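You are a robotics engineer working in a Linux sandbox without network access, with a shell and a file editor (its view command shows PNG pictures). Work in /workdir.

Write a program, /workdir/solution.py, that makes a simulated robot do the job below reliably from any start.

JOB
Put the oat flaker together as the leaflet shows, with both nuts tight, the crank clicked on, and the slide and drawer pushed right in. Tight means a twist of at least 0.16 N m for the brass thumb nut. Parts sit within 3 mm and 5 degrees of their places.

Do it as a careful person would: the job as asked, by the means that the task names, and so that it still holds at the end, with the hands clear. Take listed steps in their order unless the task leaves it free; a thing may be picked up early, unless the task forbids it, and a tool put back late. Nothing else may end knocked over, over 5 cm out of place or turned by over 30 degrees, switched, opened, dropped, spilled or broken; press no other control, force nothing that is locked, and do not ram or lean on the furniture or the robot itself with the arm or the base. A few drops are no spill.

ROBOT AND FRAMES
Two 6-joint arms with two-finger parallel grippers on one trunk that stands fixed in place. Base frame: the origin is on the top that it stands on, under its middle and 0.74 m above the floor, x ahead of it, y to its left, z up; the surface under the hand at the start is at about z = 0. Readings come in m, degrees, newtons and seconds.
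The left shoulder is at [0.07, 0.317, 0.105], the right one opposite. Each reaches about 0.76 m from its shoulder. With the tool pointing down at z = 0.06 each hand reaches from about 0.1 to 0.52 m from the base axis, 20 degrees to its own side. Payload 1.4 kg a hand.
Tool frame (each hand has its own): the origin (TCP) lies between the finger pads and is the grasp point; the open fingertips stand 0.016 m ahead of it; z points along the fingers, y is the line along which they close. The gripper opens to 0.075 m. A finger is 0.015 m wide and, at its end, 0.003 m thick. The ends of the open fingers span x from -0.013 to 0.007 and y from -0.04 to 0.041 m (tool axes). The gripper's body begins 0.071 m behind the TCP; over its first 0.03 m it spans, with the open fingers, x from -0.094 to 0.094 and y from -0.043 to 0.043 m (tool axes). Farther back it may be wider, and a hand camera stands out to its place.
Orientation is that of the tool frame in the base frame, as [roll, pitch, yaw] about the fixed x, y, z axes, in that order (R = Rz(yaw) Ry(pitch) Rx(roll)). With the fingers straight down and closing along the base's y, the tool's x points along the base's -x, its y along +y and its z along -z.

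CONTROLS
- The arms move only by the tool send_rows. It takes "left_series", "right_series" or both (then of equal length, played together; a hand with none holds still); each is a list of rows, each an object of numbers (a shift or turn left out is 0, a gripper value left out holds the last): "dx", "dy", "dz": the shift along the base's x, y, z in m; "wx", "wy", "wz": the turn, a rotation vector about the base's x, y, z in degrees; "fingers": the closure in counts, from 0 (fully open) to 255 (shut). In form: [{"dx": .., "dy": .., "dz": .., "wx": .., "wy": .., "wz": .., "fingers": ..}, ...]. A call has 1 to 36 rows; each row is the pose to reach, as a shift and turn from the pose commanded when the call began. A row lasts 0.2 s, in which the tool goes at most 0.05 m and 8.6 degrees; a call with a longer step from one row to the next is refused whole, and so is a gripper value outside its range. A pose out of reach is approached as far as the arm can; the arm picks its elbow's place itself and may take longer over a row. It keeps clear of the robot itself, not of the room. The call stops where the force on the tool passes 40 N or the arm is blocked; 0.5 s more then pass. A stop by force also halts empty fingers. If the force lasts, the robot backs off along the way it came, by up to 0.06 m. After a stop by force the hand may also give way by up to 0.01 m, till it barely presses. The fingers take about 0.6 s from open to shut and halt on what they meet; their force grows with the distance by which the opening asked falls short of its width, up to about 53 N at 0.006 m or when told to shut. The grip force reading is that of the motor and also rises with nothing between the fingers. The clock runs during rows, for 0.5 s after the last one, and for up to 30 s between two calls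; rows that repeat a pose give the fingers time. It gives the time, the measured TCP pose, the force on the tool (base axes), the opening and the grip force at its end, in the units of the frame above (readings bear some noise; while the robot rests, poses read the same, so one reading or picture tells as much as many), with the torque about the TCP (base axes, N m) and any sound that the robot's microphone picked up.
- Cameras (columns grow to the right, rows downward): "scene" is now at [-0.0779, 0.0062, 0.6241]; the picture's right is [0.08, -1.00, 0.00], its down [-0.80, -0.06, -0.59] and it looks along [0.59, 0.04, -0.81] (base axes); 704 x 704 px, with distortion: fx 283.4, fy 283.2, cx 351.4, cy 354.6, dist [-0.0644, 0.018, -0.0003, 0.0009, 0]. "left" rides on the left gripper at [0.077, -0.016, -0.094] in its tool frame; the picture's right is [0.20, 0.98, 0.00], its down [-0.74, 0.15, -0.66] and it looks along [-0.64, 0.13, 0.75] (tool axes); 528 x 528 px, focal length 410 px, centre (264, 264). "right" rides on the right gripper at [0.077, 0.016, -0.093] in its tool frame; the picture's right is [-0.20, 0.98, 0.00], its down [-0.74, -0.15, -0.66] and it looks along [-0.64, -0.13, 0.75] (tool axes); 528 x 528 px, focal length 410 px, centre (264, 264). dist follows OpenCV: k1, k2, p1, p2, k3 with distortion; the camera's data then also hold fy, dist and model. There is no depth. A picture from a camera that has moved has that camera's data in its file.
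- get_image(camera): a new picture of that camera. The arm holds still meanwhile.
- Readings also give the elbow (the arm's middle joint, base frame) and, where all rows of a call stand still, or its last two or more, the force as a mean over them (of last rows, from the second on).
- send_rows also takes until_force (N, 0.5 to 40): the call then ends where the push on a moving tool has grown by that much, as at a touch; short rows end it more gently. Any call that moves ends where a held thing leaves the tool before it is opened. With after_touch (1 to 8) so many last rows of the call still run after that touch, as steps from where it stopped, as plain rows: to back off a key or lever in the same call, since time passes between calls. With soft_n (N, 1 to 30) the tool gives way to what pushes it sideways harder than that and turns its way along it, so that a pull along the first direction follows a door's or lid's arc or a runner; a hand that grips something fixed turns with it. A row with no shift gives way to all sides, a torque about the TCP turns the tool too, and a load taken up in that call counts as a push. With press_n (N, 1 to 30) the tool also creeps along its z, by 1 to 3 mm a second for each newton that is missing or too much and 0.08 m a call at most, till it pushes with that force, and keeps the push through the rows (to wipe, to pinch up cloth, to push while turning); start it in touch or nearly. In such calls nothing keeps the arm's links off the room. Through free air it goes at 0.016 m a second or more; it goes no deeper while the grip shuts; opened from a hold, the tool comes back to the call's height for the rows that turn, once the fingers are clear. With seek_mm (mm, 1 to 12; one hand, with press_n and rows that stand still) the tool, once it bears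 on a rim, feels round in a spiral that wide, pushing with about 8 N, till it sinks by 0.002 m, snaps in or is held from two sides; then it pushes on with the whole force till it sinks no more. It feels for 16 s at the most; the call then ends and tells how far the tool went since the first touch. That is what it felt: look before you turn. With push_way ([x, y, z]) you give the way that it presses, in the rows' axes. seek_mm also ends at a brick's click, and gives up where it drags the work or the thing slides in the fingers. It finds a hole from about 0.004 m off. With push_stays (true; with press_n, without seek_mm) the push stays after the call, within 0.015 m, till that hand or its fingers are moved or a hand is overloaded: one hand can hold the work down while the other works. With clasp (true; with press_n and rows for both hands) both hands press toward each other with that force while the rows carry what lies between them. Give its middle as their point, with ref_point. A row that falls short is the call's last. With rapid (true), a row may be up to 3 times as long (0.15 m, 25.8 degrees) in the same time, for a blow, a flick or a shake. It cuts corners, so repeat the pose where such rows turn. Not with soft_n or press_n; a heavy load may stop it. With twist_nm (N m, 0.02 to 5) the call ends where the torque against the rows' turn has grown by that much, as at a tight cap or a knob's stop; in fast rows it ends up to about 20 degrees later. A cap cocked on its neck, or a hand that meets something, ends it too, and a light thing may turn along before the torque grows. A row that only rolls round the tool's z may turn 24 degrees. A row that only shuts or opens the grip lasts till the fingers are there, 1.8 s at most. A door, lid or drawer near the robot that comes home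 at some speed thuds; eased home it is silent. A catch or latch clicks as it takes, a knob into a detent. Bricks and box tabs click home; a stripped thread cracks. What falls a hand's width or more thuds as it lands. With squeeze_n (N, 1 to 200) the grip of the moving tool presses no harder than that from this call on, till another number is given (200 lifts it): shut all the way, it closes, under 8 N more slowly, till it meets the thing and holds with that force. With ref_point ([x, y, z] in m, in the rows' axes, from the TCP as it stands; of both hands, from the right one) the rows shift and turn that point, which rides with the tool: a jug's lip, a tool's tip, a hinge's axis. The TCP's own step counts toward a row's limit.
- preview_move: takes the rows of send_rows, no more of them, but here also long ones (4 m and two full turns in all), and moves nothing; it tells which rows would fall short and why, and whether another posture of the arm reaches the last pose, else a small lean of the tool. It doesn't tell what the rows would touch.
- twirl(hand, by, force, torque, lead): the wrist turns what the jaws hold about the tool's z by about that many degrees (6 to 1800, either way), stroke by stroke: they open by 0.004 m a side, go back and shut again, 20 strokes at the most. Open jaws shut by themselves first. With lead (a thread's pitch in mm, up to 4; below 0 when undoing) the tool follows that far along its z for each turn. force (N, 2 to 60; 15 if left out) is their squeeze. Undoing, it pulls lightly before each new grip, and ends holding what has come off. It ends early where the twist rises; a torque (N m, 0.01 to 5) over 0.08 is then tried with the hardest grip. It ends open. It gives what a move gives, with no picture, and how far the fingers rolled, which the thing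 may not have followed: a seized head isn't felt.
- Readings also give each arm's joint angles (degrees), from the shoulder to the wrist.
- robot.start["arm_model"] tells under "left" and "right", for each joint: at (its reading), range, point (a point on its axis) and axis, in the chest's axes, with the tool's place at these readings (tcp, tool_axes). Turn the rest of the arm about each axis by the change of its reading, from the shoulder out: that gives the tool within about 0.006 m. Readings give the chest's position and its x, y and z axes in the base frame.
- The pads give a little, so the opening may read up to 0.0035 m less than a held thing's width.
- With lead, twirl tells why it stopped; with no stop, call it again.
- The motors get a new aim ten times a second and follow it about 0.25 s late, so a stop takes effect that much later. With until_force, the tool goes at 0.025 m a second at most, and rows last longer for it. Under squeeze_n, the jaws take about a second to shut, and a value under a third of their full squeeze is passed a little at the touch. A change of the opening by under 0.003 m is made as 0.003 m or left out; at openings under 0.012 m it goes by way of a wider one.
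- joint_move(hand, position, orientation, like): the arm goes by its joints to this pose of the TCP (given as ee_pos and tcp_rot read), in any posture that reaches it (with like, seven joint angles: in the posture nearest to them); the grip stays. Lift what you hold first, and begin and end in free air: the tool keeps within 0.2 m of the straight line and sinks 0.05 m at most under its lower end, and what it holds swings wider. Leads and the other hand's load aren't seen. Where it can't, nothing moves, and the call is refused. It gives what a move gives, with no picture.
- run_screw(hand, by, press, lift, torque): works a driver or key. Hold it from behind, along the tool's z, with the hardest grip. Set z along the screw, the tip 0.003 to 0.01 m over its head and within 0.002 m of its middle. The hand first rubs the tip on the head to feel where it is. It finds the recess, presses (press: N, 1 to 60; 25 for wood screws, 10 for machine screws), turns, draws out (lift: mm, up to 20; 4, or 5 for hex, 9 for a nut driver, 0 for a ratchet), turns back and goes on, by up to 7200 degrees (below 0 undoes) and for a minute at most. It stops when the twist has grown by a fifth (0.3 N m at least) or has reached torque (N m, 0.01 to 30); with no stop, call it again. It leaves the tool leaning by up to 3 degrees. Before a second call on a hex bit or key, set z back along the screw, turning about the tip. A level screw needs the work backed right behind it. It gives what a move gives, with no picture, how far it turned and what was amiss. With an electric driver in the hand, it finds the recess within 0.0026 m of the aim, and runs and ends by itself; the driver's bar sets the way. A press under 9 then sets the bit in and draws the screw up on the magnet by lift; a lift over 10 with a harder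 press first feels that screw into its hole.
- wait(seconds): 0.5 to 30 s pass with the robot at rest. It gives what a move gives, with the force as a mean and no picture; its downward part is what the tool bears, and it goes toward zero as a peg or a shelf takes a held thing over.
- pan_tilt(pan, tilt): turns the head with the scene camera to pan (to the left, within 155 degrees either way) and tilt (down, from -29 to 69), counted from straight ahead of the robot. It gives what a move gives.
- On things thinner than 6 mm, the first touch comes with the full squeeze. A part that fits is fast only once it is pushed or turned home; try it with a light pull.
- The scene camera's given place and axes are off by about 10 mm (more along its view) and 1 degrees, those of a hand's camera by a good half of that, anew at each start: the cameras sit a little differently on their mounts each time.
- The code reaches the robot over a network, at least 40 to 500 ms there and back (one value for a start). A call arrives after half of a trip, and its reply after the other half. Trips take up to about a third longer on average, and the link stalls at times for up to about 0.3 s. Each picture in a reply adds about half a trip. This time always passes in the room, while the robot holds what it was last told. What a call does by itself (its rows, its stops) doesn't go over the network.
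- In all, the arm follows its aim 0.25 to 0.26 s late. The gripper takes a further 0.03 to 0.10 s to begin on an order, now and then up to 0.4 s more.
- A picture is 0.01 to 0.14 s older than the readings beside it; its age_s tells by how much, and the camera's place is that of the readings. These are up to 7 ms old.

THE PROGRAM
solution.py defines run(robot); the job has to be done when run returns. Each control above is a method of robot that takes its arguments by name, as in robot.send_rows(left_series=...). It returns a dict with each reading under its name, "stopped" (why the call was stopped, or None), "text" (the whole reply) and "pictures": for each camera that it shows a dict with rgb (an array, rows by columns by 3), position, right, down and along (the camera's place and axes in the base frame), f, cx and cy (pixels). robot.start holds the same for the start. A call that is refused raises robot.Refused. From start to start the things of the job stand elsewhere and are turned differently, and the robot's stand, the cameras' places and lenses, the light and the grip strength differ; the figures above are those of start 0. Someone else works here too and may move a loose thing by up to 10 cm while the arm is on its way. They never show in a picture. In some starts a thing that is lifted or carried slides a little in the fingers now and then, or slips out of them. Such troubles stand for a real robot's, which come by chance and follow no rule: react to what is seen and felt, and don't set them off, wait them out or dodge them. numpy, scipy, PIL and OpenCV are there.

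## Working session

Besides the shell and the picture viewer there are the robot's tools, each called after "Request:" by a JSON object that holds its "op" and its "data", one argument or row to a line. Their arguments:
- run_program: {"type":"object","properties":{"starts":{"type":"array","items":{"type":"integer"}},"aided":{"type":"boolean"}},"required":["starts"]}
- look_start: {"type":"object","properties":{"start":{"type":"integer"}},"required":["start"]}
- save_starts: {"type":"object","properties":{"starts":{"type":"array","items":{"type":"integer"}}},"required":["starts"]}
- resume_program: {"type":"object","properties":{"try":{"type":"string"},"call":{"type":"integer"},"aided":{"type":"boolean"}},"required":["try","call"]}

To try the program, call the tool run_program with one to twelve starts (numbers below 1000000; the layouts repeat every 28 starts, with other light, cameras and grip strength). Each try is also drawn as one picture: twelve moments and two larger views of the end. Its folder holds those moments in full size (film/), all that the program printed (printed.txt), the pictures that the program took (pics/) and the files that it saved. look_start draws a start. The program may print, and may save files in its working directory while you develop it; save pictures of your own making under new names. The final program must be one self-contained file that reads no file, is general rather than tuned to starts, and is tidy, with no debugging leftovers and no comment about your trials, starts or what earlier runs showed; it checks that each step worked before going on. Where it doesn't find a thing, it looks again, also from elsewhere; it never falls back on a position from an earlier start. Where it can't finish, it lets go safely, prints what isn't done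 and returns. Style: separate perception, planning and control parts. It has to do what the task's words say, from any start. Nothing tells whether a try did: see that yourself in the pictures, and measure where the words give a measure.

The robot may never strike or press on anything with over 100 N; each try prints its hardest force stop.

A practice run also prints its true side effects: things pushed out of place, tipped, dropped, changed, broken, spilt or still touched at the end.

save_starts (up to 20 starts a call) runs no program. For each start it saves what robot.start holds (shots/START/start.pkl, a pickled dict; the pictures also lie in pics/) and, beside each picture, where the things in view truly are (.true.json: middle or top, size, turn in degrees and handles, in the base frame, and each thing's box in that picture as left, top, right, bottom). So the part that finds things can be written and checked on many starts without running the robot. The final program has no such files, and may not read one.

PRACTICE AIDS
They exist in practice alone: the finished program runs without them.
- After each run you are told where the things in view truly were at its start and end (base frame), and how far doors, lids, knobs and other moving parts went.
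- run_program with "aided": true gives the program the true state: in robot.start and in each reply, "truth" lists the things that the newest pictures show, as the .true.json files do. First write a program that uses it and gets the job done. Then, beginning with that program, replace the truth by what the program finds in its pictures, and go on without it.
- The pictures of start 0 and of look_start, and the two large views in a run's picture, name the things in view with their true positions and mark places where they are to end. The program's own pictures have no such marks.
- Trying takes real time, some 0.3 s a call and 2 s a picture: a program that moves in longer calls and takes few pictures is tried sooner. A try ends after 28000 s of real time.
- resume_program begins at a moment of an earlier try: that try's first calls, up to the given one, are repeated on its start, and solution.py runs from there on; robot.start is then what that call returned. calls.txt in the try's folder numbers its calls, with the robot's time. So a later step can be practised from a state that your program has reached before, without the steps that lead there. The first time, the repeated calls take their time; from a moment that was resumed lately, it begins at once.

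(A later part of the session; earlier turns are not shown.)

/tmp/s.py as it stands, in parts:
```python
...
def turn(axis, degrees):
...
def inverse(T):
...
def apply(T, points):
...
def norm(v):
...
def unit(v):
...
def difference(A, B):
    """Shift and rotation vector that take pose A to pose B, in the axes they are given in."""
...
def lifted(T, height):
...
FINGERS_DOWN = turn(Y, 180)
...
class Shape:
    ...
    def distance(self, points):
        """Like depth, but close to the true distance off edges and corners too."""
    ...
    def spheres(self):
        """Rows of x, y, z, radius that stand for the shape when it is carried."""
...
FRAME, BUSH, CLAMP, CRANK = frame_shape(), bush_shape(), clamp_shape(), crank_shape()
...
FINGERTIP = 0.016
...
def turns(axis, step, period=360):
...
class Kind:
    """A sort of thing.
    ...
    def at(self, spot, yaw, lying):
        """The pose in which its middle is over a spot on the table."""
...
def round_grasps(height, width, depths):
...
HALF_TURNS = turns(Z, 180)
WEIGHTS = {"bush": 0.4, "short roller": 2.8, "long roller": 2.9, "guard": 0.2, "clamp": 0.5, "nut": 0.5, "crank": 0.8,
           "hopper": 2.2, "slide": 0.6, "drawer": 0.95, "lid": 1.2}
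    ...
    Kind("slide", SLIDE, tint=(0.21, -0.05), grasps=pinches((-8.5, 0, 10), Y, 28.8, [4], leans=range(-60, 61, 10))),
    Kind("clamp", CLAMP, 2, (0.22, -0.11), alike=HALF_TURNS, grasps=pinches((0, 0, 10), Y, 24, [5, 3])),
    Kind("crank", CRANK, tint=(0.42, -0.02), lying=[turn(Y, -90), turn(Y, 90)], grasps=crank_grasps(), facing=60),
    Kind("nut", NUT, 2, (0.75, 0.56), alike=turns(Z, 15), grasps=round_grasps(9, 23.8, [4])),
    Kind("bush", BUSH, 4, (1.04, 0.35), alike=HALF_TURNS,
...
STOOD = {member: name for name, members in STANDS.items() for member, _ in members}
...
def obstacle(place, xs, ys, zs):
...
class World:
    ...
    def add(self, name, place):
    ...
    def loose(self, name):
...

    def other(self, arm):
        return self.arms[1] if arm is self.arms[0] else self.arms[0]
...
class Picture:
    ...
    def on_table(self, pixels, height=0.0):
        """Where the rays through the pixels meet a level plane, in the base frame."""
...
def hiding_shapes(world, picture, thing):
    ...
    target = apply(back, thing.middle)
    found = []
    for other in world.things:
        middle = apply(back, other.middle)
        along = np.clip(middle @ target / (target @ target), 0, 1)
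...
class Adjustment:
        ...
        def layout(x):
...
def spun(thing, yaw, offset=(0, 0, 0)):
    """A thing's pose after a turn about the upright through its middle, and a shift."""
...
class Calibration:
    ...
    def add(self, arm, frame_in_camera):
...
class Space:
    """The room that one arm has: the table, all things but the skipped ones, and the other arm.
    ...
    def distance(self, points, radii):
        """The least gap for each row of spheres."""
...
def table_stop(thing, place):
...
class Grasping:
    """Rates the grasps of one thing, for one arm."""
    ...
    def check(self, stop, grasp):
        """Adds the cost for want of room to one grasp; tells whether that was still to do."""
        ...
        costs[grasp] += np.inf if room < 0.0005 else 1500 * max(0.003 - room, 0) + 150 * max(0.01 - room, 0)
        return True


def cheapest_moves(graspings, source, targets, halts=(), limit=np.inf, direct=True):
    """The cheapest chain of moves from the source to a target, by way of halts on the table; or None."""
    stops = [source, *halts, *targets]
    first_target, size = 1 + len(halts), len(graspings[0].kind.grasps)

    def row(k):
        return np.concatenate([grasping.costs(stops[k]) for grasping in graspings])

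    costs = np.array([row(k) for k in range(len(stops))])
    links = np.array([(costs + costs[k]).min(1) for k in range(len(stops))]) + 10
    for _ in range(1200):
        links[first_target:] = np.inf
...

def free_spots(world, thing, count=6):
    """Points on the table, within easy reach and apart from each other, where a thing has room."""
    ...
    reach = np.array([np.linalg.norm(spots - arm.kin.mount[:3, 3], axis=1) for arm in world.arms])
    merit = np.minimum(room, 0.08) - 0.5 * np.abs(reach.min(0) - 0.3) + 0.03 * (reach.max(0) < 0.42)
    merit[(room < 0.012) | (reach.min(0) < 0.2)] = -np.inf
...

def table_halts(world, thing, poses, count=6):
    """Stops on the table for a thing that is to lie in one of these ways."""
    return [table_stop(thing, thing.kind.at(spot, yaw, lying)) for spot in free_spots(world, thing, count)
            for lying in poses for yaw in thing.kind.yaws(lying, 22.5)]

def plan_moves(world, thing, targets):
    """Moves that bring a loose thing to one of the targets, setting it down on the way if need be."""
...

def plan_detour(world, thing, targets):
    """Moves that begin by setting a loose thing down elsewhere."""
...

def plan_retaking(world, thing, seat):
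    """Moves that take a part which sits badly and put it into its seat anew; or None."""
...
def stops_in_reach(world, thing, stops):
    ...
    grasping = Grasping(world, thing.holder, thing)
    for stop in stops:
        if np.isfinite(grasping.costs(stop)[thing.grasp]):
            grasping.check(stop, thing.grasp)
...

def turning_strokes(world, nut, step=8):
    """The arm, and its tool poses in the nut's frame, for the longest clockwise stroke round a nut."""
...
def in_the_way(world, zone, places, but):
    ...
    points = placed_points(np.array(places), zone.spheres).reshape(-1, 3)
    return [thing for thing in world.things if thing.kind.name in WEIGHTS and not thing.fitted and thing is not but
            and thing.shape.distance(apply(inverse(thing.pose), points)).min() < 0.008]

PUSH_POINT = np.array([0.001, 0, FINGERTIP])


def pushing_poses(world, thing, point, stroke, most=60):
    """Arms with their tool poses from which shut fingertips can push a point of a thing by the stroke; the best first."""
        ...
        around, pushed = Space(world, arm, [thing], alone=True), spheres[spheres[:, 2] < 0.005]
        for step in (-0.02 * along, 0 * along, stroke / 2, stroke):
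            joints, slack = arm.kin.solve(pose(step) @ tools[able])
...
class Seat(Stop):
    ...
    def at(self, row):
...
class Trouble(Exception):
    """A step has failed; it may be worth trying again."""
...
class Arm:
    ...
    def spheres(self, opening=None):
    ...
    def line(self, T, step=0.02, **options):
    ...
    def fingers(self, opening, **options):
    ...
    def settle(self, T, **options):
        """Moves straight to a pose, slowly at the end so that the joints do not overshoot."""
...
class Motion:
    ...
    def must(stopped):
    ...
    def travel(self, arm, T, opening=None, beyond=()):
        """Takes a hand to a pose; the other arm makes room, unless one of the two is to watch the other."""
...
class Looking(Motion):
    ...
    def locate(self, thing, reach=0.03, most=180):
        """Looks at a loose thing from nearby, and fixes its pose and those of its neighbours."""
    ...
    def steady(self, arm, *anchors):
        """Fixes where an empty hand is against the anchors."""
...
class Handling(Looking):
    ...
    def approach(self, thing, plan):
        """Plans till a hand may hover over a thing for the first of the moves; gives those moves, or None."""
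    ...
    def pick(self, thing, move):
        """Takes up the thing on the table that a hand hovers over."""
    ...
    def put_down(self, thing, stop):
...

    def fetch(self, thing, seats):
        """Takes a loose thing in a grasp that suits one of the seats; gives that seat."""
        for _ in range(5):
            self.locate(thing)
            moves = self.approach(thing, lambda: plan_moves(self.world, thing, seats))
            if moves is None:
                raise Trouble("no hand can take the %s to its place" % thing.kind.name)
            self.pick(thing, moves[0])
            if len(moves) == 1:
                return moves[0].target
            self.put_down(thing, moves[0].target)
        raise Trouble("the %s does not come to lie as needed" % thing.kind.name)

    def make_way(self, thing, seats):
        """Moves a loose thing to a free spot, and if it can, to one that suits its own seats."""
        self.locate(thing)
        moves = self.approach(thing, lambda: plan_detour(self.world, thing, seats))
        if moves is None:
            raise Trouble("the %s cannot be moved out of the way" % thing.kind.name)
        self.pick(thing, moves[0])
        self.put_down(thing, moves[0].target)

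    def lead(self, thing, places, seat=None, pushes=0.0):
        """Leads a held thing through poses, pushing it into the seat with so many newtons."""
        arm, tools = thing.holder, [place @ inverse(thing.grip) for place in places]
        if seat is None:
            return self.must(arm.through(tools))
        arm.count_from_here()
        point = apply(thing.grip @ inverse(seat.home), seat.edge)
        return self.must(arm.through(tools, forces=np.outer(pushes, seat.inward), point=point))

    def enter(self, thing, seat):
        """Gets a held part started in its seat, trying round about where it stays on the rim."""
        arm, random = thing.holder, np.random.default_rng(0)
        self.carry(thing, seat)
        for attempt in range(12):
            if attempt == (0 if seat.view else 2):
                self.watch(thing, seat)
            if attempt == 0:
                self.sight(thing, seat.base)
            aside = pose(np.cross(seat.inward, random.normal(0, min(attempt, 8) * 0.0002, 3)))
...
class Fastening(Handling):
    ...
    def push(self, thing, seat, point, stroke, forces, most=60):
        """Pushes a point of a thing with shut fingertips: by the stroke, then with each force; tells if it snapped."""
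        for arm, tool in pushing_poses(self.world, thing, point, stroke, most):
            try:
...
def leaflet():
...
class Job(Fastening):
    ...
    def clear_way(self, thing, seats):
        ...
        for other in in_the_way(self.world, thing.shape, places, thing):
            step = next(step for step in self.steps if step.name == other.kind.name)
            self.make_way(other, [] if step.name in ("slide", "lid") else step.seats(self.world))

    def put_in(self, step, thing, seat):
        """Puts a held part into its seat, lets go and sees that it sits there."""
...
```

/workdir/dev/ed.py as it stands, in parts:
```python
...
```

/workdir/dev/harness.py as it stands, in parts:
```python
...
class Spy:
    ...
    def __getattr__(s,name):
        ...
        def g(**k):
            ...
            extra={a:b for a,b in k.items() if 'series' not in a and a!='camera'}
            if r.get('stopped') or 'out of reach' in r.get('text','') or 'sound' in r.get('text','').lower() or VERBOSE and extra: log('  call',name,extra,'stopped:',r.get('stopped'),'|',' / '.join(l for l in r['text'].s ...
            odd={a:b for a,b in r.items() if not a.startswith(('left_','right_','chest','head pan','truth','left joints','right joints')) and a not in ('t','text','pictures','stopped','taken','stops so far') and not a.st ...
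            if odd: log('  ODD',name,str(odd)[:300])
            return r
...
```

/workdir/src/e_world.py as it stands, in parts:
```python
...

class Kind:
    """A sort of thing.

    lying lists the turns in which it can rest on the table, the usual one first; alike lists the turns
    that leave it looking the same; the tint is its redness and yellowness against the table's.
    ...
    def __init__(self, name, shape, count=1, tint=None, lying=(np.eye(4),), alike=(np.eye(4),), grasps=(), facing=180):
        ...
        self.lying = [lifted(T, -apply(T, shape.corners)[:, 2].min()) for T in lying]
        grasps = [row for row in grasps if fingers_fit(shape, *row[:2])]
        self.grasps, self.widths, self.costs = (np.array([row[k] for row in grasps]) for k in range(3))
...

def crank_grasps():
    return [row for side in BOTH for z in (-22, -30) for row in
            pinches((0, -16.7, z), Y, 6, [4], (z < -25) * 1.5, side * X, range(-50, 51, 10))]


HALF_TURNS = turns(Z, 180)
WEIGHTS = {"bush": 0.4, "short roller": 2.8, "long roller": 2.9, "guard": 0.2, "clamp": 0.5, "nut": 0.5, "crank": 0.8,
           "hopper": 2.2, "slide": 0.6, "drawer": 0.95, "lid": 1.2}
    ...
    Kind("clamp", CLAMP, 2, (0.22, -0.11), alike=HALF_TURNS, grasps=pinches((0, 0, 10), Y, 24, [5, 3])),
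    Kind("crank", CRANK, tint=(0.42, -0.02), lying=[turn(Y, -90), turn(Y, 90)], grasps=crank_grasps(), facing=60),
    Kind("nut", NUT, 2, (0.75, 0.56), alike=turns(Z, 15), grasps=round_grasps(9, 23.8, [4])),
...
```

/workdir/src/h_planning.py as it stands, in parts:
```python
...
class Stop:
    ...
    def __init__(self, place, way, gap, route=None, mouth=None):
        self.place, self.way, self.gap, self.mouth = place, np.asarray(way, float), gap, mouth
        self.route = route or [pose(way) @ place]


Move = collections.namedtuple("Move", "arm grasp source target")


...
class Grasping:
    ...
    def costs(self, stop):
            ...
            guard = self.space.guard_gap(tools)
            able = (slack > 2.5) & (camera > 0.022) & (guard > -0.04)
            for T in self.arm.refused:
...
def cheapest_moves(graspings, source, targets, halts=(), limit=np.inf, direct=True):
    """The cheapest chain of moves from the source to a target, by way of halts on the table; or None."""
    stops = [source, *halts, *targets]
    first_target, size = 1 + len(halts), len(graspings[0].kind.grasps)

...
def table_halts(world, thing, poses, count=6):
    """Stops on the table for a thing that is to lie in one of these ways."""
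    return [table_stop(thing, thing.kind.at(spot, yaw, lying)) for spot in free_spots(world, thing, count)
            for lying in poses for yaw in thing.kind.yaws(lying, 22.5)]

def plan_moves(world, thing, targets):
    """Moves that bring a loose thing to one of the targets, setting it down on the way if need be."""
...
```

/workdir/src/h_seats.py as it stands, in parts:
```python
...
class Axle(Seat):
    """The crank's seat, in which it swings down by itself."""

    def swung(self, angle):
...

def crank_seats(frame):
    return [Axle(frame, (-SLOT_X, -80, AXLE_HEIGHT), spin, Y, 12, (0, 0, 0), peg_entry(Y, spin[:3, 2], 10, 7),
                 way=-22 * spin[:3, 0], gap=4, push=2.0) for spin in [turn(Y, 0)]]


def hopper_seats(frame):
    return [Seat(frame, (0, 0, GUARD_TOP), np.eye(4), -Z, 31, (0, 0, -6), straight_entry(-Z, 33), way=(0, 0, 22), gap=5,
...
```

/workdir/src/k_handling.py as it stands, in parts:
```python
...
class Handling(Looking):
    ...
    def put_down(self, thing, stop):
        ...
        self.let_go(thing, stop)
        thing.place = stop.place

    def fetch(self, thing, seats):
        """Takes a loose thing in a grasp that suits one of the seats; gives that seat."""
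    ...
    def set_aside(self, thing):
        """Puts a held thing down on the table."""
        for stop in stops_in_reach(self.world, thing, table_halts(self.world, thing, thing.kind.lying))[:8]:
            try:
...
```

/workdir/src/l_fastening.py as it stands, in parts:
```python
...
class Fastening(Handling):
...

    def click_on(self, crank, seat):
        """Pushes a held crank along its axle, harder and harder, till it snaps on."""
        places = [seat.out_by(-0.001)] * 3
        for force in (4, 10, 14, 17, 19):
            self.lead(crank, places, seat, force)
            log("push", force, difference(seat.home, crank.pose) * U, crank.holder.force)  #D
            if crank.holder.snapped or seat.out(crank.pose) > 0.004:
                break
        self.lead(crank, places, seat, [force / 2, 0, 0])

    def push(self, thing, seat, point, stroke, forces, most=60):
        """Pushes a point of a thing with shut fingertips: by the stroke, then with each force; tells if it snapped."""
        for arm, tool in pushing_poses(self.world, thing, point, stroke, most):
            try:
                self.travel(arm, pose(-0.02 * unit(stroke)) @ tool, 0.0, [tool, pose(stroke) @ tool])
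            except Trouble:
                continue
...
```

```bash
cd /workdir; python3 - <<'E'
exec(open('dev/ed.py').read())
span('h_seats',"def crank_seats","def hopper_seats",'''def crank_seats(frame):
    return [Axle(frame, (-SLOT_X, -80, AXLE_HEIGHT), np.eye(4), Y, 12, (0, 0, 0), peg_entry(Y, Z, 10, 7), way=(0, -22, 12),
                 gap=4, push=2.0)]


''')
sub('h_seats','''    """The crank's seat, in which it swings down by itself."""
''','''    """The crank's seat, in which it is free to swing."""

    def admits(self, tools):
        """Only a hand that is behind the hub can push hard enough."""
        return (tools[:, :3, 2] @ self.inward > 0.7) & (np.linalg.norm(tools[:, :3, 3] - self.edge, axis=1) < 0.04)
''')
sub('h_plan','''        self.route = route or [pose(way) @ place]
''','''        self.route = route or [pose(way) @ place]

    def admits(self, tools):
        return np.ones(len(tools), bool)
''')
sub('h_plan',"able = (slack > 2.5) & (camera > 0.022) & (guard > -0.04)","able = (slack > 2.5) & (camera > 0.022) & (guard > -0.04) & stop.admits(tools)")
span('e_',"def crank_grasps","HALF_TURNS =",'''def crank_grasps():
    plate = [row for side in BOTH for row in pinches((0, -16.7, -35), Y, 6, [4], 1, side * X, range(-50, 51, 10))]
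    handle = [row for y, cost in ((-58, 0), (-42, 1)) for row in pinches((0, y, -75), Z, 19.2, [6], cost)]
    return plate + handle + pinches((0, -11, 0), X, 20, [5], along=Y, leans=range(-45, 46, 5))


''')
sub('e_','''lying=[turn(Y, -90), turn(Y, 90)], grasps=crank_grasps(), facing=60),''','''grasps=crank_grasps(), facing=60,
         lying=[turn(Y, -90), turn(Y, 90), turn(X, -79.2)]),''')
span('l_',"    def click_on","    def push(",'''    def click_on(self, crank, seat):
        """Pushes a held crank along its axle, harder and harder, till it snaps on."""
        arm, places, forces = crank.holder, [seat.out_by(-0.001)] * 6, (0, 6, 12, 16, 20, 23, 26, 29, 31, 33)
        arm.fingers(0, squeeze_n=200)
        try:
            for before, force in zip(forces, forces[1:]):
                self.lead(crank, places, seat, np.linspace(before, force, 7)[1:])
                log("push", force, difference(seat.home, crank.pose) * U, crank.holder.force)  #D
                if arm.snapped or seat.out(crank.pose) > 0.005:
                    break
            self.lead(crank, places, seat, np.linspace(force, 0, 7)[1:])
        except Trouble:
            if not arm.snapped:
                raise

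''')
E
python3 dev/feas.py crank 8,16,12; python3 dev/feas.py crank | awk '{printf "%s %s %s %s; ",$1,$2,$3,$4}'
```

```text
   crank [('right', 83, [-0.1, 0.5, -0.9], [-0.5, 0.7, -0.5]), ('right', 149, [-0.1, -0.1, -1.0], [-0.0, 0.9, -0.3])]
8 y-0.00 cr:rr 1s
   crank [('right', 83, [-0.0, 0.5, -0.9], [0.4, 0.8, -0.5]), ('right', 146, [-0.2, 0.1, -1.0], [-0.0, 0.9, -0.4])]
16 y+0.01 cr:rr 1s
   crank [('right', 83, [0.1, 0.5, -0.9], [-0.2, 0.8, -0.5]), ('right', 145, [-0.3, -0.1, -0.9], [0.0, 0.9, -0.5])]
12 y-0.10 cr:rr 1s
0 y+0.04 cr:? 0s; 1 y+0.07 cr:rr 1s; 2 y-0.04 cr:? 0s; 3 y+0.00 cr:? 0s; 4 y+0.11 cr:? 0s; 5 y-0.00 cr:? 0s; 6 y+0.01 cr:rr 1s; 7 y-0.10 cr:? 0s; 8 y-0.00 cr:rr 1s; 9 y+0.09 cr:rr 1s; 10 y-0.00 cr:rr 1s; 11 y-0.09 cr:? 0s; 12 y-0.10 cr:rr 1s; 13 y-0.11 cr:? 0s; 14 y+0.01 cr:? 0s; 15 y-0.00 cr:rr 1s; 16 y+0.01 cr:rr 1s; 17 y+0.01 cr:? 0s; 18 y-0.10 cr:? 0s; 19 y+0.00 cr:rr 1s; 20 y-0.06 cr:? 0s; 21 y-0.00 cr:rr 1s; 22 y+0.00 cr:rr 1s; 23 y+0.05 cr:rr 1s; 24 y+0.11 cr:rr 1s; 25 y+0.05 cr:rr 1s; 26 y+0.01 cr:? 0s; 27 y-0.09 cr:? 0s; 
```

```bash
cd /workdir; cat > dev/exp1.py <<'E'
exec(open('/workdir/dev/harness.py').read())
def run(robot):
    robot=spy(robot); s=restore('/workdir/runs/040_start36/ck0519.pkl'); s.ATTEMPTS=3; s.until='hopper'; go(s)
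E
```

```text
(no output)
```

Request:
{"op": "resume_program", "data": {
  "try": "040_start36",
  "call": 519
}}

```text
start 36: the program ran to its end; ended at 1149 s after 47 calls; force stops 0; side effects: none; picture: runs/045_start36/film.png
truly, at the start (base frame, m): bronze bush middle [0.437, 0.125, 0.011], turned -43.0 degrees; bronze bush middle [0.449, 0.473, 0.011], turned 40.0 degrees; bronze bush middle [0.451, -0.136, 0.011], turned -96.0 degrees; bronze bush middle [0.384, 0.405, 0.011], turned 69.0 degrees; long roller middle [0.393, 0.259, 0.024], turned 160.0 degrees; short roller middle [0.453, 0.244, 0.024], turned -20.0 degrees; clear guard middle [0.236, 0.263, 0.035], turned -60.0 degrees; bearing clamp middle [0.293, 0.396, 0.012], turned -78.0 degrees; clear guard middle [0.277, 0.288, 0.035], turned -60.0 degrees; oat hopper middle [0.589, -0.246, 0.056], turned -78.0 degrees; feed slide middle [0.38, -0.26, 0.009], turned -100.0 degrees; hopper lid middle [0.472, -0.437, 0.02], turned -170.0 degrees; flake drawer middle [0.294, -0.432, 0.029], turned -138.0 degrees; brass thumb nut middle [0.243, -0.241, 0.008], turned -57.0 degrees; brass thumb nut middle [0.188, -0.235, 0.008], turned -80.0 degrees; flaker crank middle [0.306, -0.165, 0.01], turned 6.0 degrees
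truly, at the end (base frame, m): bronze bush middle [0.366, 0.051, 0.119], turned 90.0 degrees; bronze bush middle [0.334, -0.051, 0.119], turned 89.0 degrees; bronze bush middle [0.366, -0.051, 0.119], turned -90.0 degrees; bronze bush middle [0.335, 0.051, 0.119], turned 90.0 degrees; long roller middle [0.334, -0.005, 0.118], turned 179.0 degrees; short roller middle [0.366, 0.0, 0.118], turned 0.0 degrees; clear guard middle [0.388, 0.0, 0.108], turned -90.0 degrees; bearing clamp middle [0.35, 0.051, 0.136], turned -90.0 degrees; clear guard middle [0.312, 0.0, 0.108], turned -90.0 degrees; bearing clamp middle [0.35, -0.05, 0.136], turned 90.0 degrees; oat hopper middle [0.589, -0.246, 0.056], turned -78.0 degrees; feed slide middle [0.38, -0.26, 0.009], turned -100.0 degrees; hopper lid middle [0.472, -0.437, 0.02], turned -170.0 degrees; flake drawer middle [0.294, -0.432, 0.029], turned -138.0 degrees; brass thumb nut middle [0.35, 0.051, 0.156], turned -19.0 degrees; brass thumb nut middle [0.35, -0.051, 0.156], turned -170.0 degrees
```

```bash
cd /workdir; dev/lg.sh 045_start36 . 200; ls runs/045_start36/*.jpg | wc -l
```

```text
== 045_start36
[520 1080s] ODD preview_move {'every row is in reach': ''}
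[523 1082s] fit locate crank crank 0.85/344
[523 1082s] moves crank [ 294.13 -164.96 10. ] [('right', 83, [ 0.68, 0.55, -0.49], [ 170.88, -110.88]), ('right', 147, [ 0. , 0.91, -0.42], [325.99, -80.88])]
[524 1082s] ODD preview_move {'every row is in reach': ''}
[526 1090s] fit before grasp crank 0.80/347
[528 1093s] closed 18.9 19.2 [-0.02 1.75 -0.47 -0.3 0.05 -0.04] [0.2 0.1 1.7]
[530 1094s] fit sight crank 0.78/284
[531 1094s] ODD preview_move {'every row is in reach': ''}
[536 1106s] ODD preview_move {'every row is in reach': ''}
[539 1110s] fit locate crank crank 0.79/334
[539 1110s] moves crank [140.94 -77.26 31.72] [('right', 147, [ 0. , 0.91, -0.42], [325.99, -80.88])]
[540 1110s] ODD preview_move {'every row is in reach': ''}
[542 1114s] fit before grasp crank 0.87/224
[544 1117s] closed 18.9 20.0 [ 0.18 0.2 -0.27 -0.2 -0.09 -0.23] [-0.3 -0.7 1.8]
[546 1119s] fit sight crank 0.84/192
[547 1119s] ODD preview_move {'every row is in reach': ''}
[549 1124s] fit sight crank 0.76/193 frame 0.86/185
[551 1126s] fit sight crank 0.75/193 frame 0.87/167
[551 1126s] hover [ 0.38 0.6 2.98 0.31 -0.64 0.11]
[552 1129s] entered 0 short -1.2 [-0.89 1.25 1.9 0.18 -0.34 0.47] [ 2. -1.3 -0.2]
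[553 1130s] sunk 1.5 short -0.2 [ 0.46 0.2 1.32 0.32 -0.26 0. ] [ 0.6 -3.4 1.1]
[556 1134s] push 6 [-0.57 2.31 1.97 0.52 -0.39 0.51] [-1.5 -6.9 -1.3]
[557 1135s] push 12 [-1.28 3.84 2.68 0.92 -0.61 0.89] [-0.5 -9.8 -0.5]
[558 1137s] push 16 [-2. 5.4 3.41 1.03 -0.28 1.11] [ -0.7 -13.3 -2.3]
[559 1139s] push 20 [-2.34 6.1 3.49 1.31 -0.56 1.19] [ 1. -17.4 -2. ]
[560 1141s] push 23 [-1.81 6.49 4.16 1.22 -0.53 1.38] [ -1.3 -17.7 -2.8]
[561 1143s] push 26 [-2.2 7.33 4.22 1.61 -0.76 1.53] [ -1.4 -18.9 -2.5]
[562 1145s] ODD send_rows {'heard': 'snap'}
[562 1145s] push 29 [-1.79 8.71 4.76 1.69 -0.83 1.55] [ -0.4 -21.6 -3.9]
[566 1149s] fit inspect crank 0.87/206 frame 0.88/116
[566 1149s] error crank [ 0.23 0.69 0.2 -0.48 -0.57 -4.07]
[566 1149s] CHECKPOINT crank
[566 1149s] Traceback (most recent call last):
 File "<string>", line 82, in go
 File "/workdir/src/m_job.py", line 44, in run
 self.persist(step)
 ~~~~~~~~~~~~^^^^^^
 File "<string>", line 79, in persist
SystemError: stop
9
```

```bash
cd /workdir; python3 - <<'E'
exec(open('dev/ed.py').read())
span('l_',"        arm, places, forces = crank.holder","            self.lead(crank, places, seat, np.linspace(force, 0",'''        arm, places = crank.holder, [seat.out_by(-0.001)] * 6
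        arm.fingers(0, squeeze_n=200)
        try:
            for force in range(4, 56, 4):
                self.lead(crank, places, seat, np.linspace(force - 4, force, 7)[1:])
                log("push", force, difference(seat.home, crank.pose) * U, crank.holder.force)  #D
                if arm.snapped or seat.out(crank.pose) > 0.005 or norm(arm.force) > 33:
                    break
''')
s=open('dev/harness.py').read()
s=s.replace("            if odd: log(","            if odd and name!='preview_move': log(").replace("if r.get('stopped') or 'out of reach'","if name=='preview_move': return r\n            if r.get('stopped') or 'out of reach'")
open('dev/harness.py','w').write(s)
E
cat > dev/exp1.py <<'E'
exec(open('/workdir/dev/harness.py').read())
def click_on(self, crank, seat):
    arm, places = crank.holder, [seat.out_by(-0.001)] * 6
    for force in (4,8): self.lead(crank, places, seat, np.linspace(force - 4, force, 7)[1:])
    self.lead(crank, places, seat, np.linspace(force, 0, 7)[1:])
Fastening.click_on=click_on
def run(robot):
    robot=spy(robot); s=restore('/workdir/runs/040_start36/ck0519.pkl'); s.ATTEMPTS=2; s.until='hopper'; go(s)
    st=[x for x in s.steps if x.name=='crank'][0]; crank,seat=st.part,st.seat
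    hub = apply(crank.place, [0, -0.0197, 0])
    s.push(crank, seat, hub, 0.002 * seat.inward, range(8,60,4), 35)
E
```

```text
(no output)
```

Request:
{"op": "resume_program", "data": {
  "try": "040_start36",
  "call": 519
}}

```text
start 36: the program ran to its end; ended at 1264 s after 118 calls; force stops 1, the hardest at 48 N; side effects: none; picture: runs/046_start36/film.png
truly, at the start (base frame, m): bronze bush middle [0.437, 0.125, 0.011], turned -43.0 degrees; bronze bush middle [0.449, 0.473, 0.011], turned 40.0 degrees; bronze bush middle [0.451, -0.136, 0.011], turned -96.0 degrees; bronze bush middle [0.384, 0.405, 0.011], turned 69.0 degrees; long roller middle [0.393, 0.259, 0.024], turned 160.0 degrees; short roller middle [0.453, 0.244, 0.024], turned -20.0 degrees; clear guard middle [0.236, 0.263, 0.035], turned -60.0 degrees; bearing clamp middle [0.293, 0.396, 0.012], turned -78.0 degrees; clear guard middle [0.277, 0.288, 0.035], turned -60.0 degrees; oat hopper middle [0.589, -0.246, 0.056], turned -78.0 degrees; feed slide middle [0.38, -0.26, 0.009], turned -100.0 degrees; hopper lid middle [0.472, -0.437, 0.02], turned -170.0 degrees; flake drawer middle [0.294, -0.432, 0.029], turned -138.0 degrees; brass thumb nut middle [0.243, -0.241, 0.008], turned -57.0 degrees; brass thumb nut middle [0.188, -0.235, 0.008], turned -80.0 degrees; flaker crank middle [0.306, -0.165, 0.01], turned 6.0 degrees
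truly, at the end (base frame, m): bronze bush middle [0.366, 0.051, 0.119], turned 90.0 degrees; bronze bush middle [0.335, -0.051, 0.119], turned 90.0 degrees; bronze bush middle [0.366, -0.051, 0.119], turned -90.0 degrees; bronze bush middle [0.335, 0.051, 0.119], turned 90.0 degrees; long roller middle [0.335, -0.005, 0.118], turned 180.0 degrees; short roller middle [0.366, 0.0, 0.118], turned 0.0 degrees; clear guard middle [0.388, 0.0, 0.108], turned -90.0 degrees; bearing clamp middle [0.35, 0.051, 0.136], turned -90.0 degrees; clear guard middle [0.312, 0.0, 0.108], turned -90.0 degrees; bearing clamp middle [0.35, -0.05, 0.136], turned 90.0 degrees; oat hopper middle [0.589, -0.246, 0.056], turned -78.0 degrees; feed slide middle [0.38, -0.26, 0.009], turned -100.0 degrees; hopper lid middle [0.472, -0.437, 0.02], turned -170.0 degrees; flake drawer middle [0.294, -0.432, 0.029], turned -138.0 degrees; brass thumb nut middle [0.35, 0.051, 0.156], turned -19.0 degrees; brass thumb nut middle [0.35, -0.051, 0.156], turned -170.0 degrees
```

```bash
cd /workdir; dev/lg.sh 046_start36 . 200 550
```

```text
== 046_start36
[551 1124s] fit sight crank 0.77/192 frame 0.85/183
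[551 1124s] hover [-0.19 -0.4 -2. 0.27 -0.1 0.03]
[552 1127s] entered 0 short -2.0 [-0.61 2. 1.71 0.17 -0.4 0.46] [ 1. 1.3 -1.2]
[553 1128s] sunk 1.5 short -0.2 [ 0.41 0.16 1.05 0.23 -0.14 0.05] [ 1.2 -4.5 1.1]
[560 1137s] fit inspect crank 0.80/213 frame 0.89/116
[560 1137s] error crank [-1.19 -0.68 1.84 1.45 0.05 -0.44]
[564 1141s] fit align frame 0.91/107 crank 0.74/180
[566 1144s] pushed 8 None [ 0.36 -1.39 -0.5 0.23 0.28 -0.21] [ -0.7 -10.6 -1. ]
[567 1145s] pushed 14 None [-0.03 -0.59 0.01 0.22 0.17 0.11] [ -1.1 -15.6 -0.8]
[568 1147s] pushed 20 None [-0.59 0.41 0.39 0.39 0.07 0.36] [ 0.4 -20.5 -1.8]
[569 1148s] ODD send_rows {'heard': 'snap'}
[569 1148s] pushed 26 None [-1.46 2.11 1.29 0.36 -0.27 0.9 ] [ -2. -24.8 -1.2]
[575 1156s] fit inspect crank 0.72/307 frame 0.82/530
[575 1156s] error crank [-0.48 1.24 2.28 1.05 -0.24 0.48]
[580 1169s] fit inspect crank 0.77/244 frame 0.74/247
[580 1169s] error crank [ 1.6 1.41 0.61 -0.16 0.69 0.43]
[580 1169s] TROUBLE crank the crank does not click on
[585 1180s] fit inspect crank 0.74/302 frame 0.82/488
[585 1180s] error crank [-0.05 1.85 2.06 0.44 0.01 0.07]
[590 1191s] fit inspect crank 0.81/170 frame 0.71/190
[590 1191s] error crank [ 2.49 0.59 0.59 0.09 0.08 -0.67]
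[593 1198s] preview 30 right (row 26: joint 4 at its end (1 is at the shoulder); short by 0.017 m and 200.0 degrees; another post
[594 1198s] preview 30 right (row 26: joint 4 at its end (1 is at the shoulder); short by 0.017 m and 200.0 degrees; another post
[595 1198s] preview 30 right (row 26: joint 4 at its end (1 is at the shoulder); short by 0.017 m and 200.0 degrees; another post
[598 1205s] fit align frame 0.78/108 crank 0.72/179
[600 1208s] pushed 8 None [-0.6 -2.63 -0.66 0.34 0.09 -0.27] [ -1.3 -13.4 1.9]
[601 1209s] pushed 14 None [-0.98 -1.83 -0.07 0.38 0.06 -0.05] [ -1.7 -16.7 0.2]
[602 1210s] pushed 20 None [-1.16 -0.93 0.53 0.35 -0.49 0.32] [ -2.4 -22. 0.7]
[603 1212s] pushed 26 None [-1.72 0.07 1. 0.52 -0.48 0.46] [ 0.3 -27.2 -0.7]
[604 1213s] pushed 32 None [-2.18 0.87 1.67 0.84 -0.32 0.61] [ -1. -33.1 -0.8]
[605 1214s] pushed 36 None [-2.24 1.86 1.94 1.06 -0.21 0.74] [ -2.2 -37.7 0.8]
[611 1222s] fit inspect crank 0.71/305 frame 0.83/522
[611 1222s] error crank [ 0.04 1.59 2.08 0.82 -0.06 0.73]
[616 1234s] fit inspect crank 0.79/168 frame 0.73/229
[616 1234s] error crank [ 2.44 0.68 0.51 0.03 -0.21 -0.63]
[616 1234s] CHECKPOINT crank
[616 1234s] Traceback (most recent call last):
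 File "<string>", line 83, in go
 File "/workdir/src/m_job.py", line 44, in run
 self.persist(step)
 ~~~~~~~~~~~~^^^^^^
 File "<string>", line 80, in persist
SystemError: stop
[619 1241s] preview 30 right (row 25: joint 4 at its end (1 is at the shoulder); short by 0.017 m and 199.0 degrees; another post
[620 1241s] preview 30 right (row 25: joint 4 at its end (1 is at the shoulder); short by 0.017 m and 199.0 degrees; another post
[621 1241s] preview 30 right (row 25: joint 4 at its end (1 is at the shoulder); short by 0.017 m and 199.0 degrees; another post
[624 1248s] fit align frame 0.89/111 crank 0.76/222
[626 1251s] pushed 8 None [-1.21 -1.43 -0.84 0.23 0.35 0.07] [-0.1 -9.3 0.3]
[627 1252s] pushed 12 None [-1.49 -0.63 -0.45 0.31 0.19 0.31] [ -1.4 -12.6 0.1]
[628 1253s] pushed 16 None [-1.86 0.18 0.04 0.33 -0.06 0.55] [ -0.8 -16.3 0.7]
[629 1254s] pushed 20 None [-2.43 0.87 0.1 0.5 -0.05 0.59] [ 0.3 -19.1 -1.2]
[630 1256s] pushed 24 None [-2.71 1.47 0.41 0.65 0.1 0.79] [ 0.1 -24.2 -1.2]
[631 1257s] pushed 28 None [-3.09 2.17 1. 0.68 -0.14 1.04] [ 0.2 -27.6 -0.6]
[632 1258s] pushed 32 None [-3.38 2.59 1.41 0.61 -0.68 1.3 ] [ 1.3 -28. -1.6]
[633 1259s] pushed 36 None [-3.57 3.09 2.32 0.62 -0.67 1.5 ] [ 0.1 -32.1 -1.3]
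[634 1261s] pushed 40 None [-3.74 4.08 3. 0.81 -0.43 1.71] [ 1.5 -37.2 -0.6]
[635 1262s] call send_rows {} stopped: stopped in row 3 (right hand): the force on the tool passed its limit at 48 N (the readings are from after the stop); the commanded pose is now the measured one 
[635 1262s] pushed 44 stopped in row 3 (right hand): the force on the tool passed its limit at 48 N (the readings are from after the stop); the commanded pose is now the measured one [ 5.24 -1.22 1.45
```

```bash
cd /workdir; python3 - <<'E'
exec(open('dev/ed.py').read())
sub('h_seats',"gap=4, push=2.0)]","gap=4, push=2.0, slack=4.5)]")
sub('h_plan','''        return True


def cheapest_moves''','''        return True

    def able(self, stop, grasps=None):
        """Whether any of the grasps can be done at a stop."""
        costs = self.costs(stop)
        for grasp in np.argsort(costs) if grasps is None else grasps:
            if np.isfinite(costs[grasp]):
                self.check(stop, grasp)
                if np.isfinite(costs[grasp]):
                    return True
        return False


def cheapest_moves''')
span('h_plan',"    for stop in stops:\n        if np.isfinite(grasping","def turning_strokes",'''    return sorted((stop for stop in stops if grasping.able(stop, [thing.grasp])),
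                  key=lambda stop: grasping.costs(stop)[thing.grasp])


''')
span('h_plan',"def free_spots(","    merit = np.minimum(room, 0.08)",'''def free_spots(world, thing, count, shunned):
    """Points on the table, within easy reach and apart from each other and the shunned ones, where a thing has room."""
    spots = np.array([(x, y, 0.0) for x in np.arange(0.14, 0.47, 0.02) for y in np.arange(-0.5, 0.51, 0.02)])
    for point in shunned:
        spots = spots[np.linalg.norm((spots - point)[:, :2], axis=1) > 0.15 + thing.shape.radius]
    others = [other for other in world.things if other is not thing]
    others += [obstacle(world.frame.place, (-100, 70), (-155, -80), (0, 130))]
    room = np.min([np.min([other.shape.distance(apply(inverse(other.pose), spots + [0, 0, z])) for other in others], 0)
                   for z in (0.005, 0.05, 0.1)], axis=0) - thing.shape.radius
    reach = np.array([np.linalg.norm(spots - arm.kin.mount[:3, 3], axis=1) for arm in world.arms])
''')
sub('h_plan',"def table_halts(world, thing, poses, count=6):","def table_halts(world, thing, poses, count=6, shunned=()):")
sub('h_plan',"free_spots(world, thing, count)\n","free_spots(world, thing, count, shunned)\n")
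span('h_plan',"def plan_detour(","def plan_retaking",'''def plan_removal(world, thing, point):
    """The move that sets a loose thing down well away from a point, as a list; or None."""
    graspings = [Grasping(world, arm, thing) for arm in world.arms]
    halts = table_halts(world, thing, thing.kind.lying[:1], shunned=[point])
    return cheapest_moves(graspings, table_stop(thing, thing.place), halts)


def blockers(world, thing, targets):
    """The loose parts, lightest first, but for any one of which a thing could be taken to a target."""
    near = [other for other in world.movable() if 0 < norm(other.middle - thing.middle) < other.shape.radius + 0.15]
    for other in sorted(near, key=lambda each: WEIGHTS[each.kind.name]):
        world.things.remove(other)
        moves = plan_moves(world, thing, targets)
        world.things.append(other)
        if moves:
            yield other


def shoves(world, thing):
    """Pushes along the table that leave a thing easier to grasp, the best first: where they begin, and their strokes."""
    graspings = [Grasping(world, arm, thing) for arm in world.arms]
    points = np.maximum(apply(thing.place, thing.shape.spheres[:, :3]), [-1, -1, 0.004])
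    spots, rated = np.array(free_spots(world, thing, 6, ())), []
    for way in (T[:3, 0] for T in turns(Z, 22.5)):
        start = thing.middle * [1, 1, 0] + 0.008 * Z + way * (((points - thing.middle) @ way).min() - 0.012)
        for length in (0.015, 0.03, 0.05, 0.08):
            if graspings[0].space.distance(points[None] + length * way, np.zeros(len(points)))[0] < 0.001:
                break
            stops = [table_stop(thing, spun(thing, yaw, length * way)) for yaw in (-30, 0, 30)]
            ease = sum(any(grasping.able(stop) for grasping in graspings) for stop in stops)
            remote = np.linalg.norm(spots - thing.middle - length * way, axis=1).min(initial=1)
            rated.append((ease - 5 * remote, start, (length + 0.01) * way))
    return [row[1:] for row in sorted(rated, key=lambda row: -row[0])]


''')
span('h_plan',"    return [thing for thing in world.things if thing.kind.name in WEIGHTS and not thing.fitted and thing is not but","PUSH_POINT =",'''    return [thing for thing in world.movable()
            if thing is not but and thing.shape.distance(apply(inverse(thing.pose), points)).min() < 0.008]


''')
sub('e_',"    def other(self",'''    def movable(self):
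        """The loose parts that may be put elsewhere for a while."""
        return [thing for name in WEIGHTS if name not in STOOD for thing in self.loose(name)]

    def other(self''')
span('h_plan',"def pushing_poses(","    found = []\n    for arm in world.arms:\n        spheres, able",'''PUSH_TURNS = np.array([turn(Z, yaw) @ turn(Y, -pitch) @ FINGERS_DOWN @ turn(Z, roll) for yaw in range(-180, 180, 15)
                       for pitch in range(5, 91, 10) for roll in range(-180, 180, 30)])


def pushing_poses(world, thing, point, stroke, way, most):
    """Arms with their tool poses from which shut fingertips can push a point of a thing by the stroke; the best first.

    The hand comes from as far off as the way says, and slants against the stroke by so much at the most.
    """
    slant = np.degrees(np.arccos(np.clip(PUSH_TURNS[:, :3, 2] @ unit(stroke), -1, 1)))
    tools, slant = pose(point) @ PUSH_TURNS[slant <= most] @ pose(-PUSH_POINT), slant[slant <= most]
''')
sub('h_plan',"PUSH_POINT = np.array([0.001, 0, FINGERTIP])\n\n\n","PUSH_POINT = np.array([0.001, 0, FINGERTIP])\n")
sub('h_plan',"for step in (-0.02 * along, 0 * along, stroke / 2, stroke):","for step in (0 * stroke, stroke, stroke / 2, way):")
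sub('l_',"pushing_poses(self.world, thing, point, stroke, most)","pushing_poses(self.world, thing, point, stroke, -0.02 * unit(stroke), most)")
span('k_',"    def fetch(self","    def lead(",'''    def fetch(self, thing, seats):
        """Takes a loose thing in a grasp that suits one of the seats; gives that seat."""
        for _ in range(7):
            self.locate(thing)
            moves = self.approach(thing, lambda: plan_moves(self.world, thing, seats))
            if moves is None:
                if not any(self.remove(other, thing.middle) for other in blockers(self.world, thing, seats)):
                    self.shove(thing)
                continue
            self.pick(thing, moves[0])
            if len(moves) == 1:
                return moves[0].target
            self.put_down(thing, moves[0].target)
        raise Trouble("the %s does not come to lie as needed" % thing.kind.name)

    def remove(self, thing, point):
        """Moves a loose thing well away from a point; tells whether that could be done."""
        self.locate(thing)
        moves = self.approach(thing, lambda: plan_removal(self.world, thing, point))
        if moves:
            self.pick(thing, moves[0])
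            self.put_down(thing, moves[0].target)
        return bool(moves)

    def shove(self, thing):
        """Pushes a thing that no hand can take along the table, with shut fingertips."""
        for start, stroke in shoves(self.world, thing):
            for arm, tool in pushing_poses(self.world, thing, start, stroke, 0.035 * Z, 125):
                try:
                    self.travel(arm, lifted(tool, 0.035), 0.0, [tool, pose(stroke) @ tool])
                except Barred:
                    continue
                log("shove", thing.kind.name, thing.middle * 1e3, stroke * 1e3, arm.side, tool[:3, 2])  #D
                self.steady(arm, thing)
                stopped = arm.settle(tool) or arm.line(pose(stroke) @ tool, 0.006)
                arm.line(pose(0.035 * Z - 0.008 * unit(stroke)) @ arm.goal)
                thing.place, thing.tumbled = pose(stroke - 0.01 * unit(stroke)) @ thing.place, True
                return self.must(stopped)
        raise Trouble("no hand can take the %s" % thing.kind.name)

''')
span('m_',"            step = next(step for step in self.steps if step.name == other","    def put_in",'''            if not self.remove(other, places[1][:3, 3]):
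                self.shove(other)

''')
sub('e_','''Kind("clamp", CLAMP, 2, (0.22, -0.11), alike=HALF_TURNS, grasps=pinches((0, 0, 10), Y, 24, [5, 3])),''',
'''Kind("clamp", CLAMP, 2, (0.22, -0.11), alike=HALF_TURNS, lying=[np.eye(4), turn(X, 180), turn(X, 90)],
         grasps=pinches((0, 0, 10), Y, 24, [5, 3]) + pinches((0, 0, 8.5), X, 62, [4], 5)),''')
sub('e_','''alike=turns(Z, 15), grasps=round_grasps(9, 23.8, [4])),''','''alike=turns(Z, 15), lying=[np.eye(4), turn(X, 90)],
         grasps=round_grasps(9, 23.8, [4])),''')
E
cat > dev/mc.py <<'E'
"""mc.py name count: random drops; how many get a plan"""
exec(open('/workdir/dev/why.py').read())
name,N=A[0],int(A[1]); rnd=np.random.default_rng(int(A[2]) if len(A)>2 else 0); res=collections.Counter(); ims=[]
for n in range(N):
    st=int(rnd.integers(28)); s=layout(st); w=s.world
    for step in leaflet():
        if step.name==name: break
        th=(w.loose(step.name) or [w.add(step.name,np.eye(4))])[0]; th.place,th.fitted=step.seats(w)[0].home,True
    seats=step.seats(w); th=(w.loose(name) or [w.add(name,np.eye(4))])[0]; k=th.kind; src=th.middle; sp=Space(w,w.arms[0],[th],alone=True)
    def free(T): return sp.distance(np.maximum(apply(T,k.shape.spheres[:,:3]),[-1,-1,.004])[None],np.zeros(len(k.shape.spheres)))[0]>0.001
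    while True:
        li=int(rnd.integers(len(k.lying))); u=rnd.random()
        T=k.at(src*u+(1-u)*w.frame.middle+rnd.normal(0,.04,3),rnd.uniform(0,360),k.lying[li])
        if free(T): break
    th.place=T; hist=''; t0=time.time()
    for it in range(5):
        ms=plan_moves(w,th,seats)
        if ms: hist+=str(len(ms)); break
        for o in blockers(w,th,seats):
            m=plan_removal(w,o,th.middle)
            if m: o.place=m[0].target.place; hist+='R'; break
        else:
            for start,stroke in shoves(w,th):
                if pushing_poses(w,th,start,stroke,.035*Z,125):
                    T2=spun(th,rnd.normal(0,15),stroke-.01*unit(stroke)); th.place=T2 if free(T2) else spun(th,0,stroke-.01*unit(stroke)); hist+='S'; break
            else: hist+='X'; break
    res[hist]+=1
    if not hist[-1].isdigit(): print(st,li,(apply(T,k.shape.middle)*1e3).round(),hist,'%.0fs'%(time.time()-t0),flush=True); th.place=T; ims.append(topview(w,[th],370))
print(name,dict(res))
if ims: ims=(ims+[ims[0]*0]*9)[:9]; cv2.imwrite('/workdir/view/a.png',np.vstack([np.hstack(ims[i:i+3]) for i in (0,3,6)]))
E
python3 dev/build.py /tmp/s.py | tail -5; time python3 dev/mc.py bush 60
```

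```text
unused globals set()
set-only attrs set()
unused local align {'best'}
unused local resting {'_place'}
lines 2792 long [527, 629, 1067, 1335, 1383, 1421, 1868, 1878, 2074, 2260, 2301, 2477, 2493, 2681]
18 1 [214.  46.  11.] SSSSS 83s
8 1 [470. 129.  11.] SSSSS 41s
6 1 [307. 112.  11.] SSSSS 89s
2 1 [225. 271.  11.] SSSSS 95s
23 1 [291. -82.  11.] SSSSS 88s
16 1 [275. 154.  11.] SSSSS 71s
23 1 [288. -60.  11.] SSSSS 83s
Still running in the background as job /tmp/bash_jobs.1000/70afb4b01915 (pid 4234).
```

```bash
kill -- -$(cat /tmp/bash_jobs.1000/70afb4b01915/pid); cd /workdir; cat > /tmp/w3.py <<'E'
exec(open('/workdir/dev/why.py').read())
s=layout(18); w=s.world; th=w.loose('bush')[0]; k=th.kind
w.things=[t for t in w.things if t.kind.name in('obstacle','frame') or t is th]
for li in range(4):
  g=Grasping(w,w.arms[0],th); ok=set()
  for spot in ([.3,.3,0],[.38,.3,0]):
    for yaw in range(0,360,30):
        st=table_stop(th,k.at(np.array(spot),yaw,k.lying[li]))
        for i in range(len(k.grasps)):
            if g.able(st,[i]):
                G=k.grasps[i]; ax='y' if abs(G[1,1])>.9 else 'x'
                ok.add((ax,int(round(np.degrees(np.arctan2(G[0 if ax=='y' else 1,2],-G[2,2])))),int(np.sign(G[1,1]+G[0,1]))))
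  for ax in 'yx':
    for sd in BOTH: print(li,ax,sd,sorted(a for x,a,d in ok if x==ax and d==sd))
E
python3 /tmp/w3.py
```

```text
0 y 1 [-30, -20, -10, 0, 10, 20, 30, 40]
0 y -1 [-40, -30, -20, -10, 0, 10, 20, 30]
0 x 1 [-40, -30, -20, -10, 0, 10, 20, 30, 40]
0 x -1 [-40, -30, -20, -10, 0, 10, 20, 30, 40]
1 y 1 [-170, -160, -150, -140, 150, 160, 170, 180]
1 y -1 [-170, -160, -150, 140, 150, 160, 170, 180]
1 x 1 [-180, -170, -160, -150, 140, 150, 160, 170]
1 x -1 [-180, -170, -160, -150, -140, 150, 160, 170]
2 y 1 [60, 70, 80, 90, 100, 110, 120, 130]
2 y -1 [50, 60, 70, 80, 90, 100, 110, 120]
2 x 1 []
2 x -1 []
3 y 1 []
3 y -1 []
3 x 1 [-140, -130, -120, -110, -100, -90, -80, -70, -60, -50]
3 x -1 [-130, -120, -110, -100, -90, -80, -70, -60, -50, -40]
```

```bash
cd /workdir; python3 - <<'E'
exec(open('dev/ed.py').read())
span('h_plan',"    return [table_stop(thing, thing.kind.at(spot, yaw, lying))","def plan_moves",'''    alike = np.array([lying @ T for lying in poses for T in thing.kind.alike])
    poses = alike[np.unique(alike[:, 2, :3].round(0) + 0, axis=0, return_index=True)[1]]
    return [table_stop(thing, thing.kind.at(spot, yaw, lying)) for spot in free_spots(world, thing, count, shunned)
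            for lying in poses for yaw in thing.kind.yaws(lying, 22.5)]


''')
E
timeout 500 python3 dev/mc.py bush 30
```

```text
18 1 [214.  46.  11.] SSSSS 150s
8 1 [470. 129.  11.] SSSSS 53s
6 1 [307. 112.  11.] SSSSS 122s
```

```bash
cd /workdir; python3 - <<'E'
exec(open('dev/ed.py').read())
span('h_plan',"def table_halts(","def plan_removal",'''def table_halts(world, thing, poses, shunned=()):
    """Stops on the table for a thing that is to lie in one of these ways."""
    return [table_stop(thing, thing.kind.at(spot, yaw, lying)) for spot in free_spots(world, thing, 6, shunned)
            for lying in poses for yaw in thing.kind.yaws(lying, 22.5)]


def toppling_poses(thing):
    """Poses, short of a quarter turn from a tumbled thing's, from which it falls into one that is nearer to upright."""
    kind, up = thing.kind, thing.place[2, :3]
    poses = {tuple(T[2, :3].round()): T for T in (lying @ alike for lying in kind.lying for alike in kind.alike)}
    return [on_table(kind.shape, T @ turn(np.cross(up, T[2, :3]), 20)) for T in poses.values()
            if abs(up @ T[2, :3]) < 0.5 and (T[2, :3] - up) @ kind.lying[0][2, :3] > 0.5]


def plan_moves(world, thing, targets):
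    """Moves that bring a loose thing to a target, setting it down on the way if need be, or else begin to right it."""
    graspings = [Grasping(world, arm, thing) for arm in world.arms]
    source, toppling = table_stop(thing, thing.place), toppling_poses(thing)
    return (cheapest_moves(graspings, source, targets, limit=26)
            or cheapest_moves(graspings, source, targets, table_halts(world, thing, thing.kind.halting))
            or cheapest_moves(graspings, source, table_halts(world, thing, toppling)))


''')
sub('h_plan',"    stops = [source, *halts, *targets]\n","    if not targets or not any(grasping.able(source) for grasping in graspings):\n        return None\n    stops = [source, *halts, *targets]\n")
sub('e_','''class Kind:''','''def on_table(shape, T):
    return lifted(T, -apply(T, shape.corners)[:, 2].min())


class Kind:''')
span('e_',"    lying lists the turns","        grasps = [row for row in grasps if",'''    lying lists the turns in which it can rest on the table, the usual one first, and it is set down in
    the first so many of them; alike lists the turns that leave it looking the same; the tint is its redness
    and yellowness against the table's.  What is set out facing the robot is turned from it by the angle
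    named facing at the most.
    """

    def __init__(self, name, shape, count=1, tint=None, lying=(np.eye(4),), halting=1, alike=(np.eye(4),), grasps=(),
                 facing=180):
        self.name, self.shape, self.count, self.tint = name, shape, count, tint
        self.alike, self.facing = list(alike), facing
        self.lying = [on_table(shape, T) for T in lying]
        self.halting = self.lying[:halting]
''')
sub('e_',"lying=[turn(Y, -90), turn(Y, 90), turn(X, -79.2)]),","lying=[turn(Y, -90), turn(X, -79.2), turn(Y, 90)], halting=2),")
sub('k_',"            if len(moves) == 1:\n","            if moves[0].target in seats:\n")
sub('k_',"        thing.place = stop.place\n","        thing.place = stop.place\n        thing.tumbled = all(stop.place[2, :3] @ lying[2, :3] < 0.99 for lying in thing.kind.lying)\n")
sub('k_',"table_halts(self.world, thing, thing.kind.lying))[:8]","table_halts(self.world, thing, thing.kind.lying))[:8]")
s=open('dev/mc.py').read()
s=s.replace("        if ms: hist+=str(len(ms)); break\n","""        if ms and ms[-1].target in seats: hist+=str(len(ms)); break
        if ms:
            T2=ms[0].target.place; L=max((l@a for l in k.lying for a in k.alike),key=lambda l:l[2,:3]@T2[2,:3]); ax=np.cross(T2[:3,:3]@L[2,:3],Z)
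            th.place=on_table(k.shape,T2@turn(T2[:3,:3].T@unit(ax),np.degrees(np.arcsin(norm(ax))))); hist+='T'; continue
""")
open('dev/mc.py','w').write(s)
E
time timeout 550 python3 dev/mc.py bush 60
```

```text
27 1 [386.  -4.  11.] X 23s
21 3 [462.  -1.  15.] SSSSS 72s
27 3 [282.  42.  15.] SSSST 16s
bush {'1': 18, '2': 7, 'T1': 16, 'ST2': 1, 'S2': 3, 'ST1': 4, 'R2': 1, '3': 1, 'SST1': 1, 'TR1': 1, 'RT1': 1, 'X': 1, 'TT1': 1, 'T2': 1, 'SSSSS': 1, 'SSSST': 1, 'S1': 1}
real	3m47.875s
user	3m33.162s
sys	0m12.387s
```

```bash
cd /workdir; cp dev/full.py dev/exp1.py; python3 dev/build.py /tmp/s.py | tail -5; cp -r src snap/s08
timeout 400 python3 dev/feas.py all | tr -s ' ' | sed 's/[a-z][a-z]:[lr] //g' | cut -c1-110 | grep -E 'XX|[lr]{3}'
```

```text
unused globals set()
set-only attrs set()
unused local align {'best'}
unused local resting {'_place'}
lines 2810 long [534, 636, 1074, 1342, 1390, 1428, 1885, 1895, 2091, 2277, 2318, 2495, 2511, 2699]
10 y-0.00 bu:XX cl:? cr:rr dr:rr 5s
```

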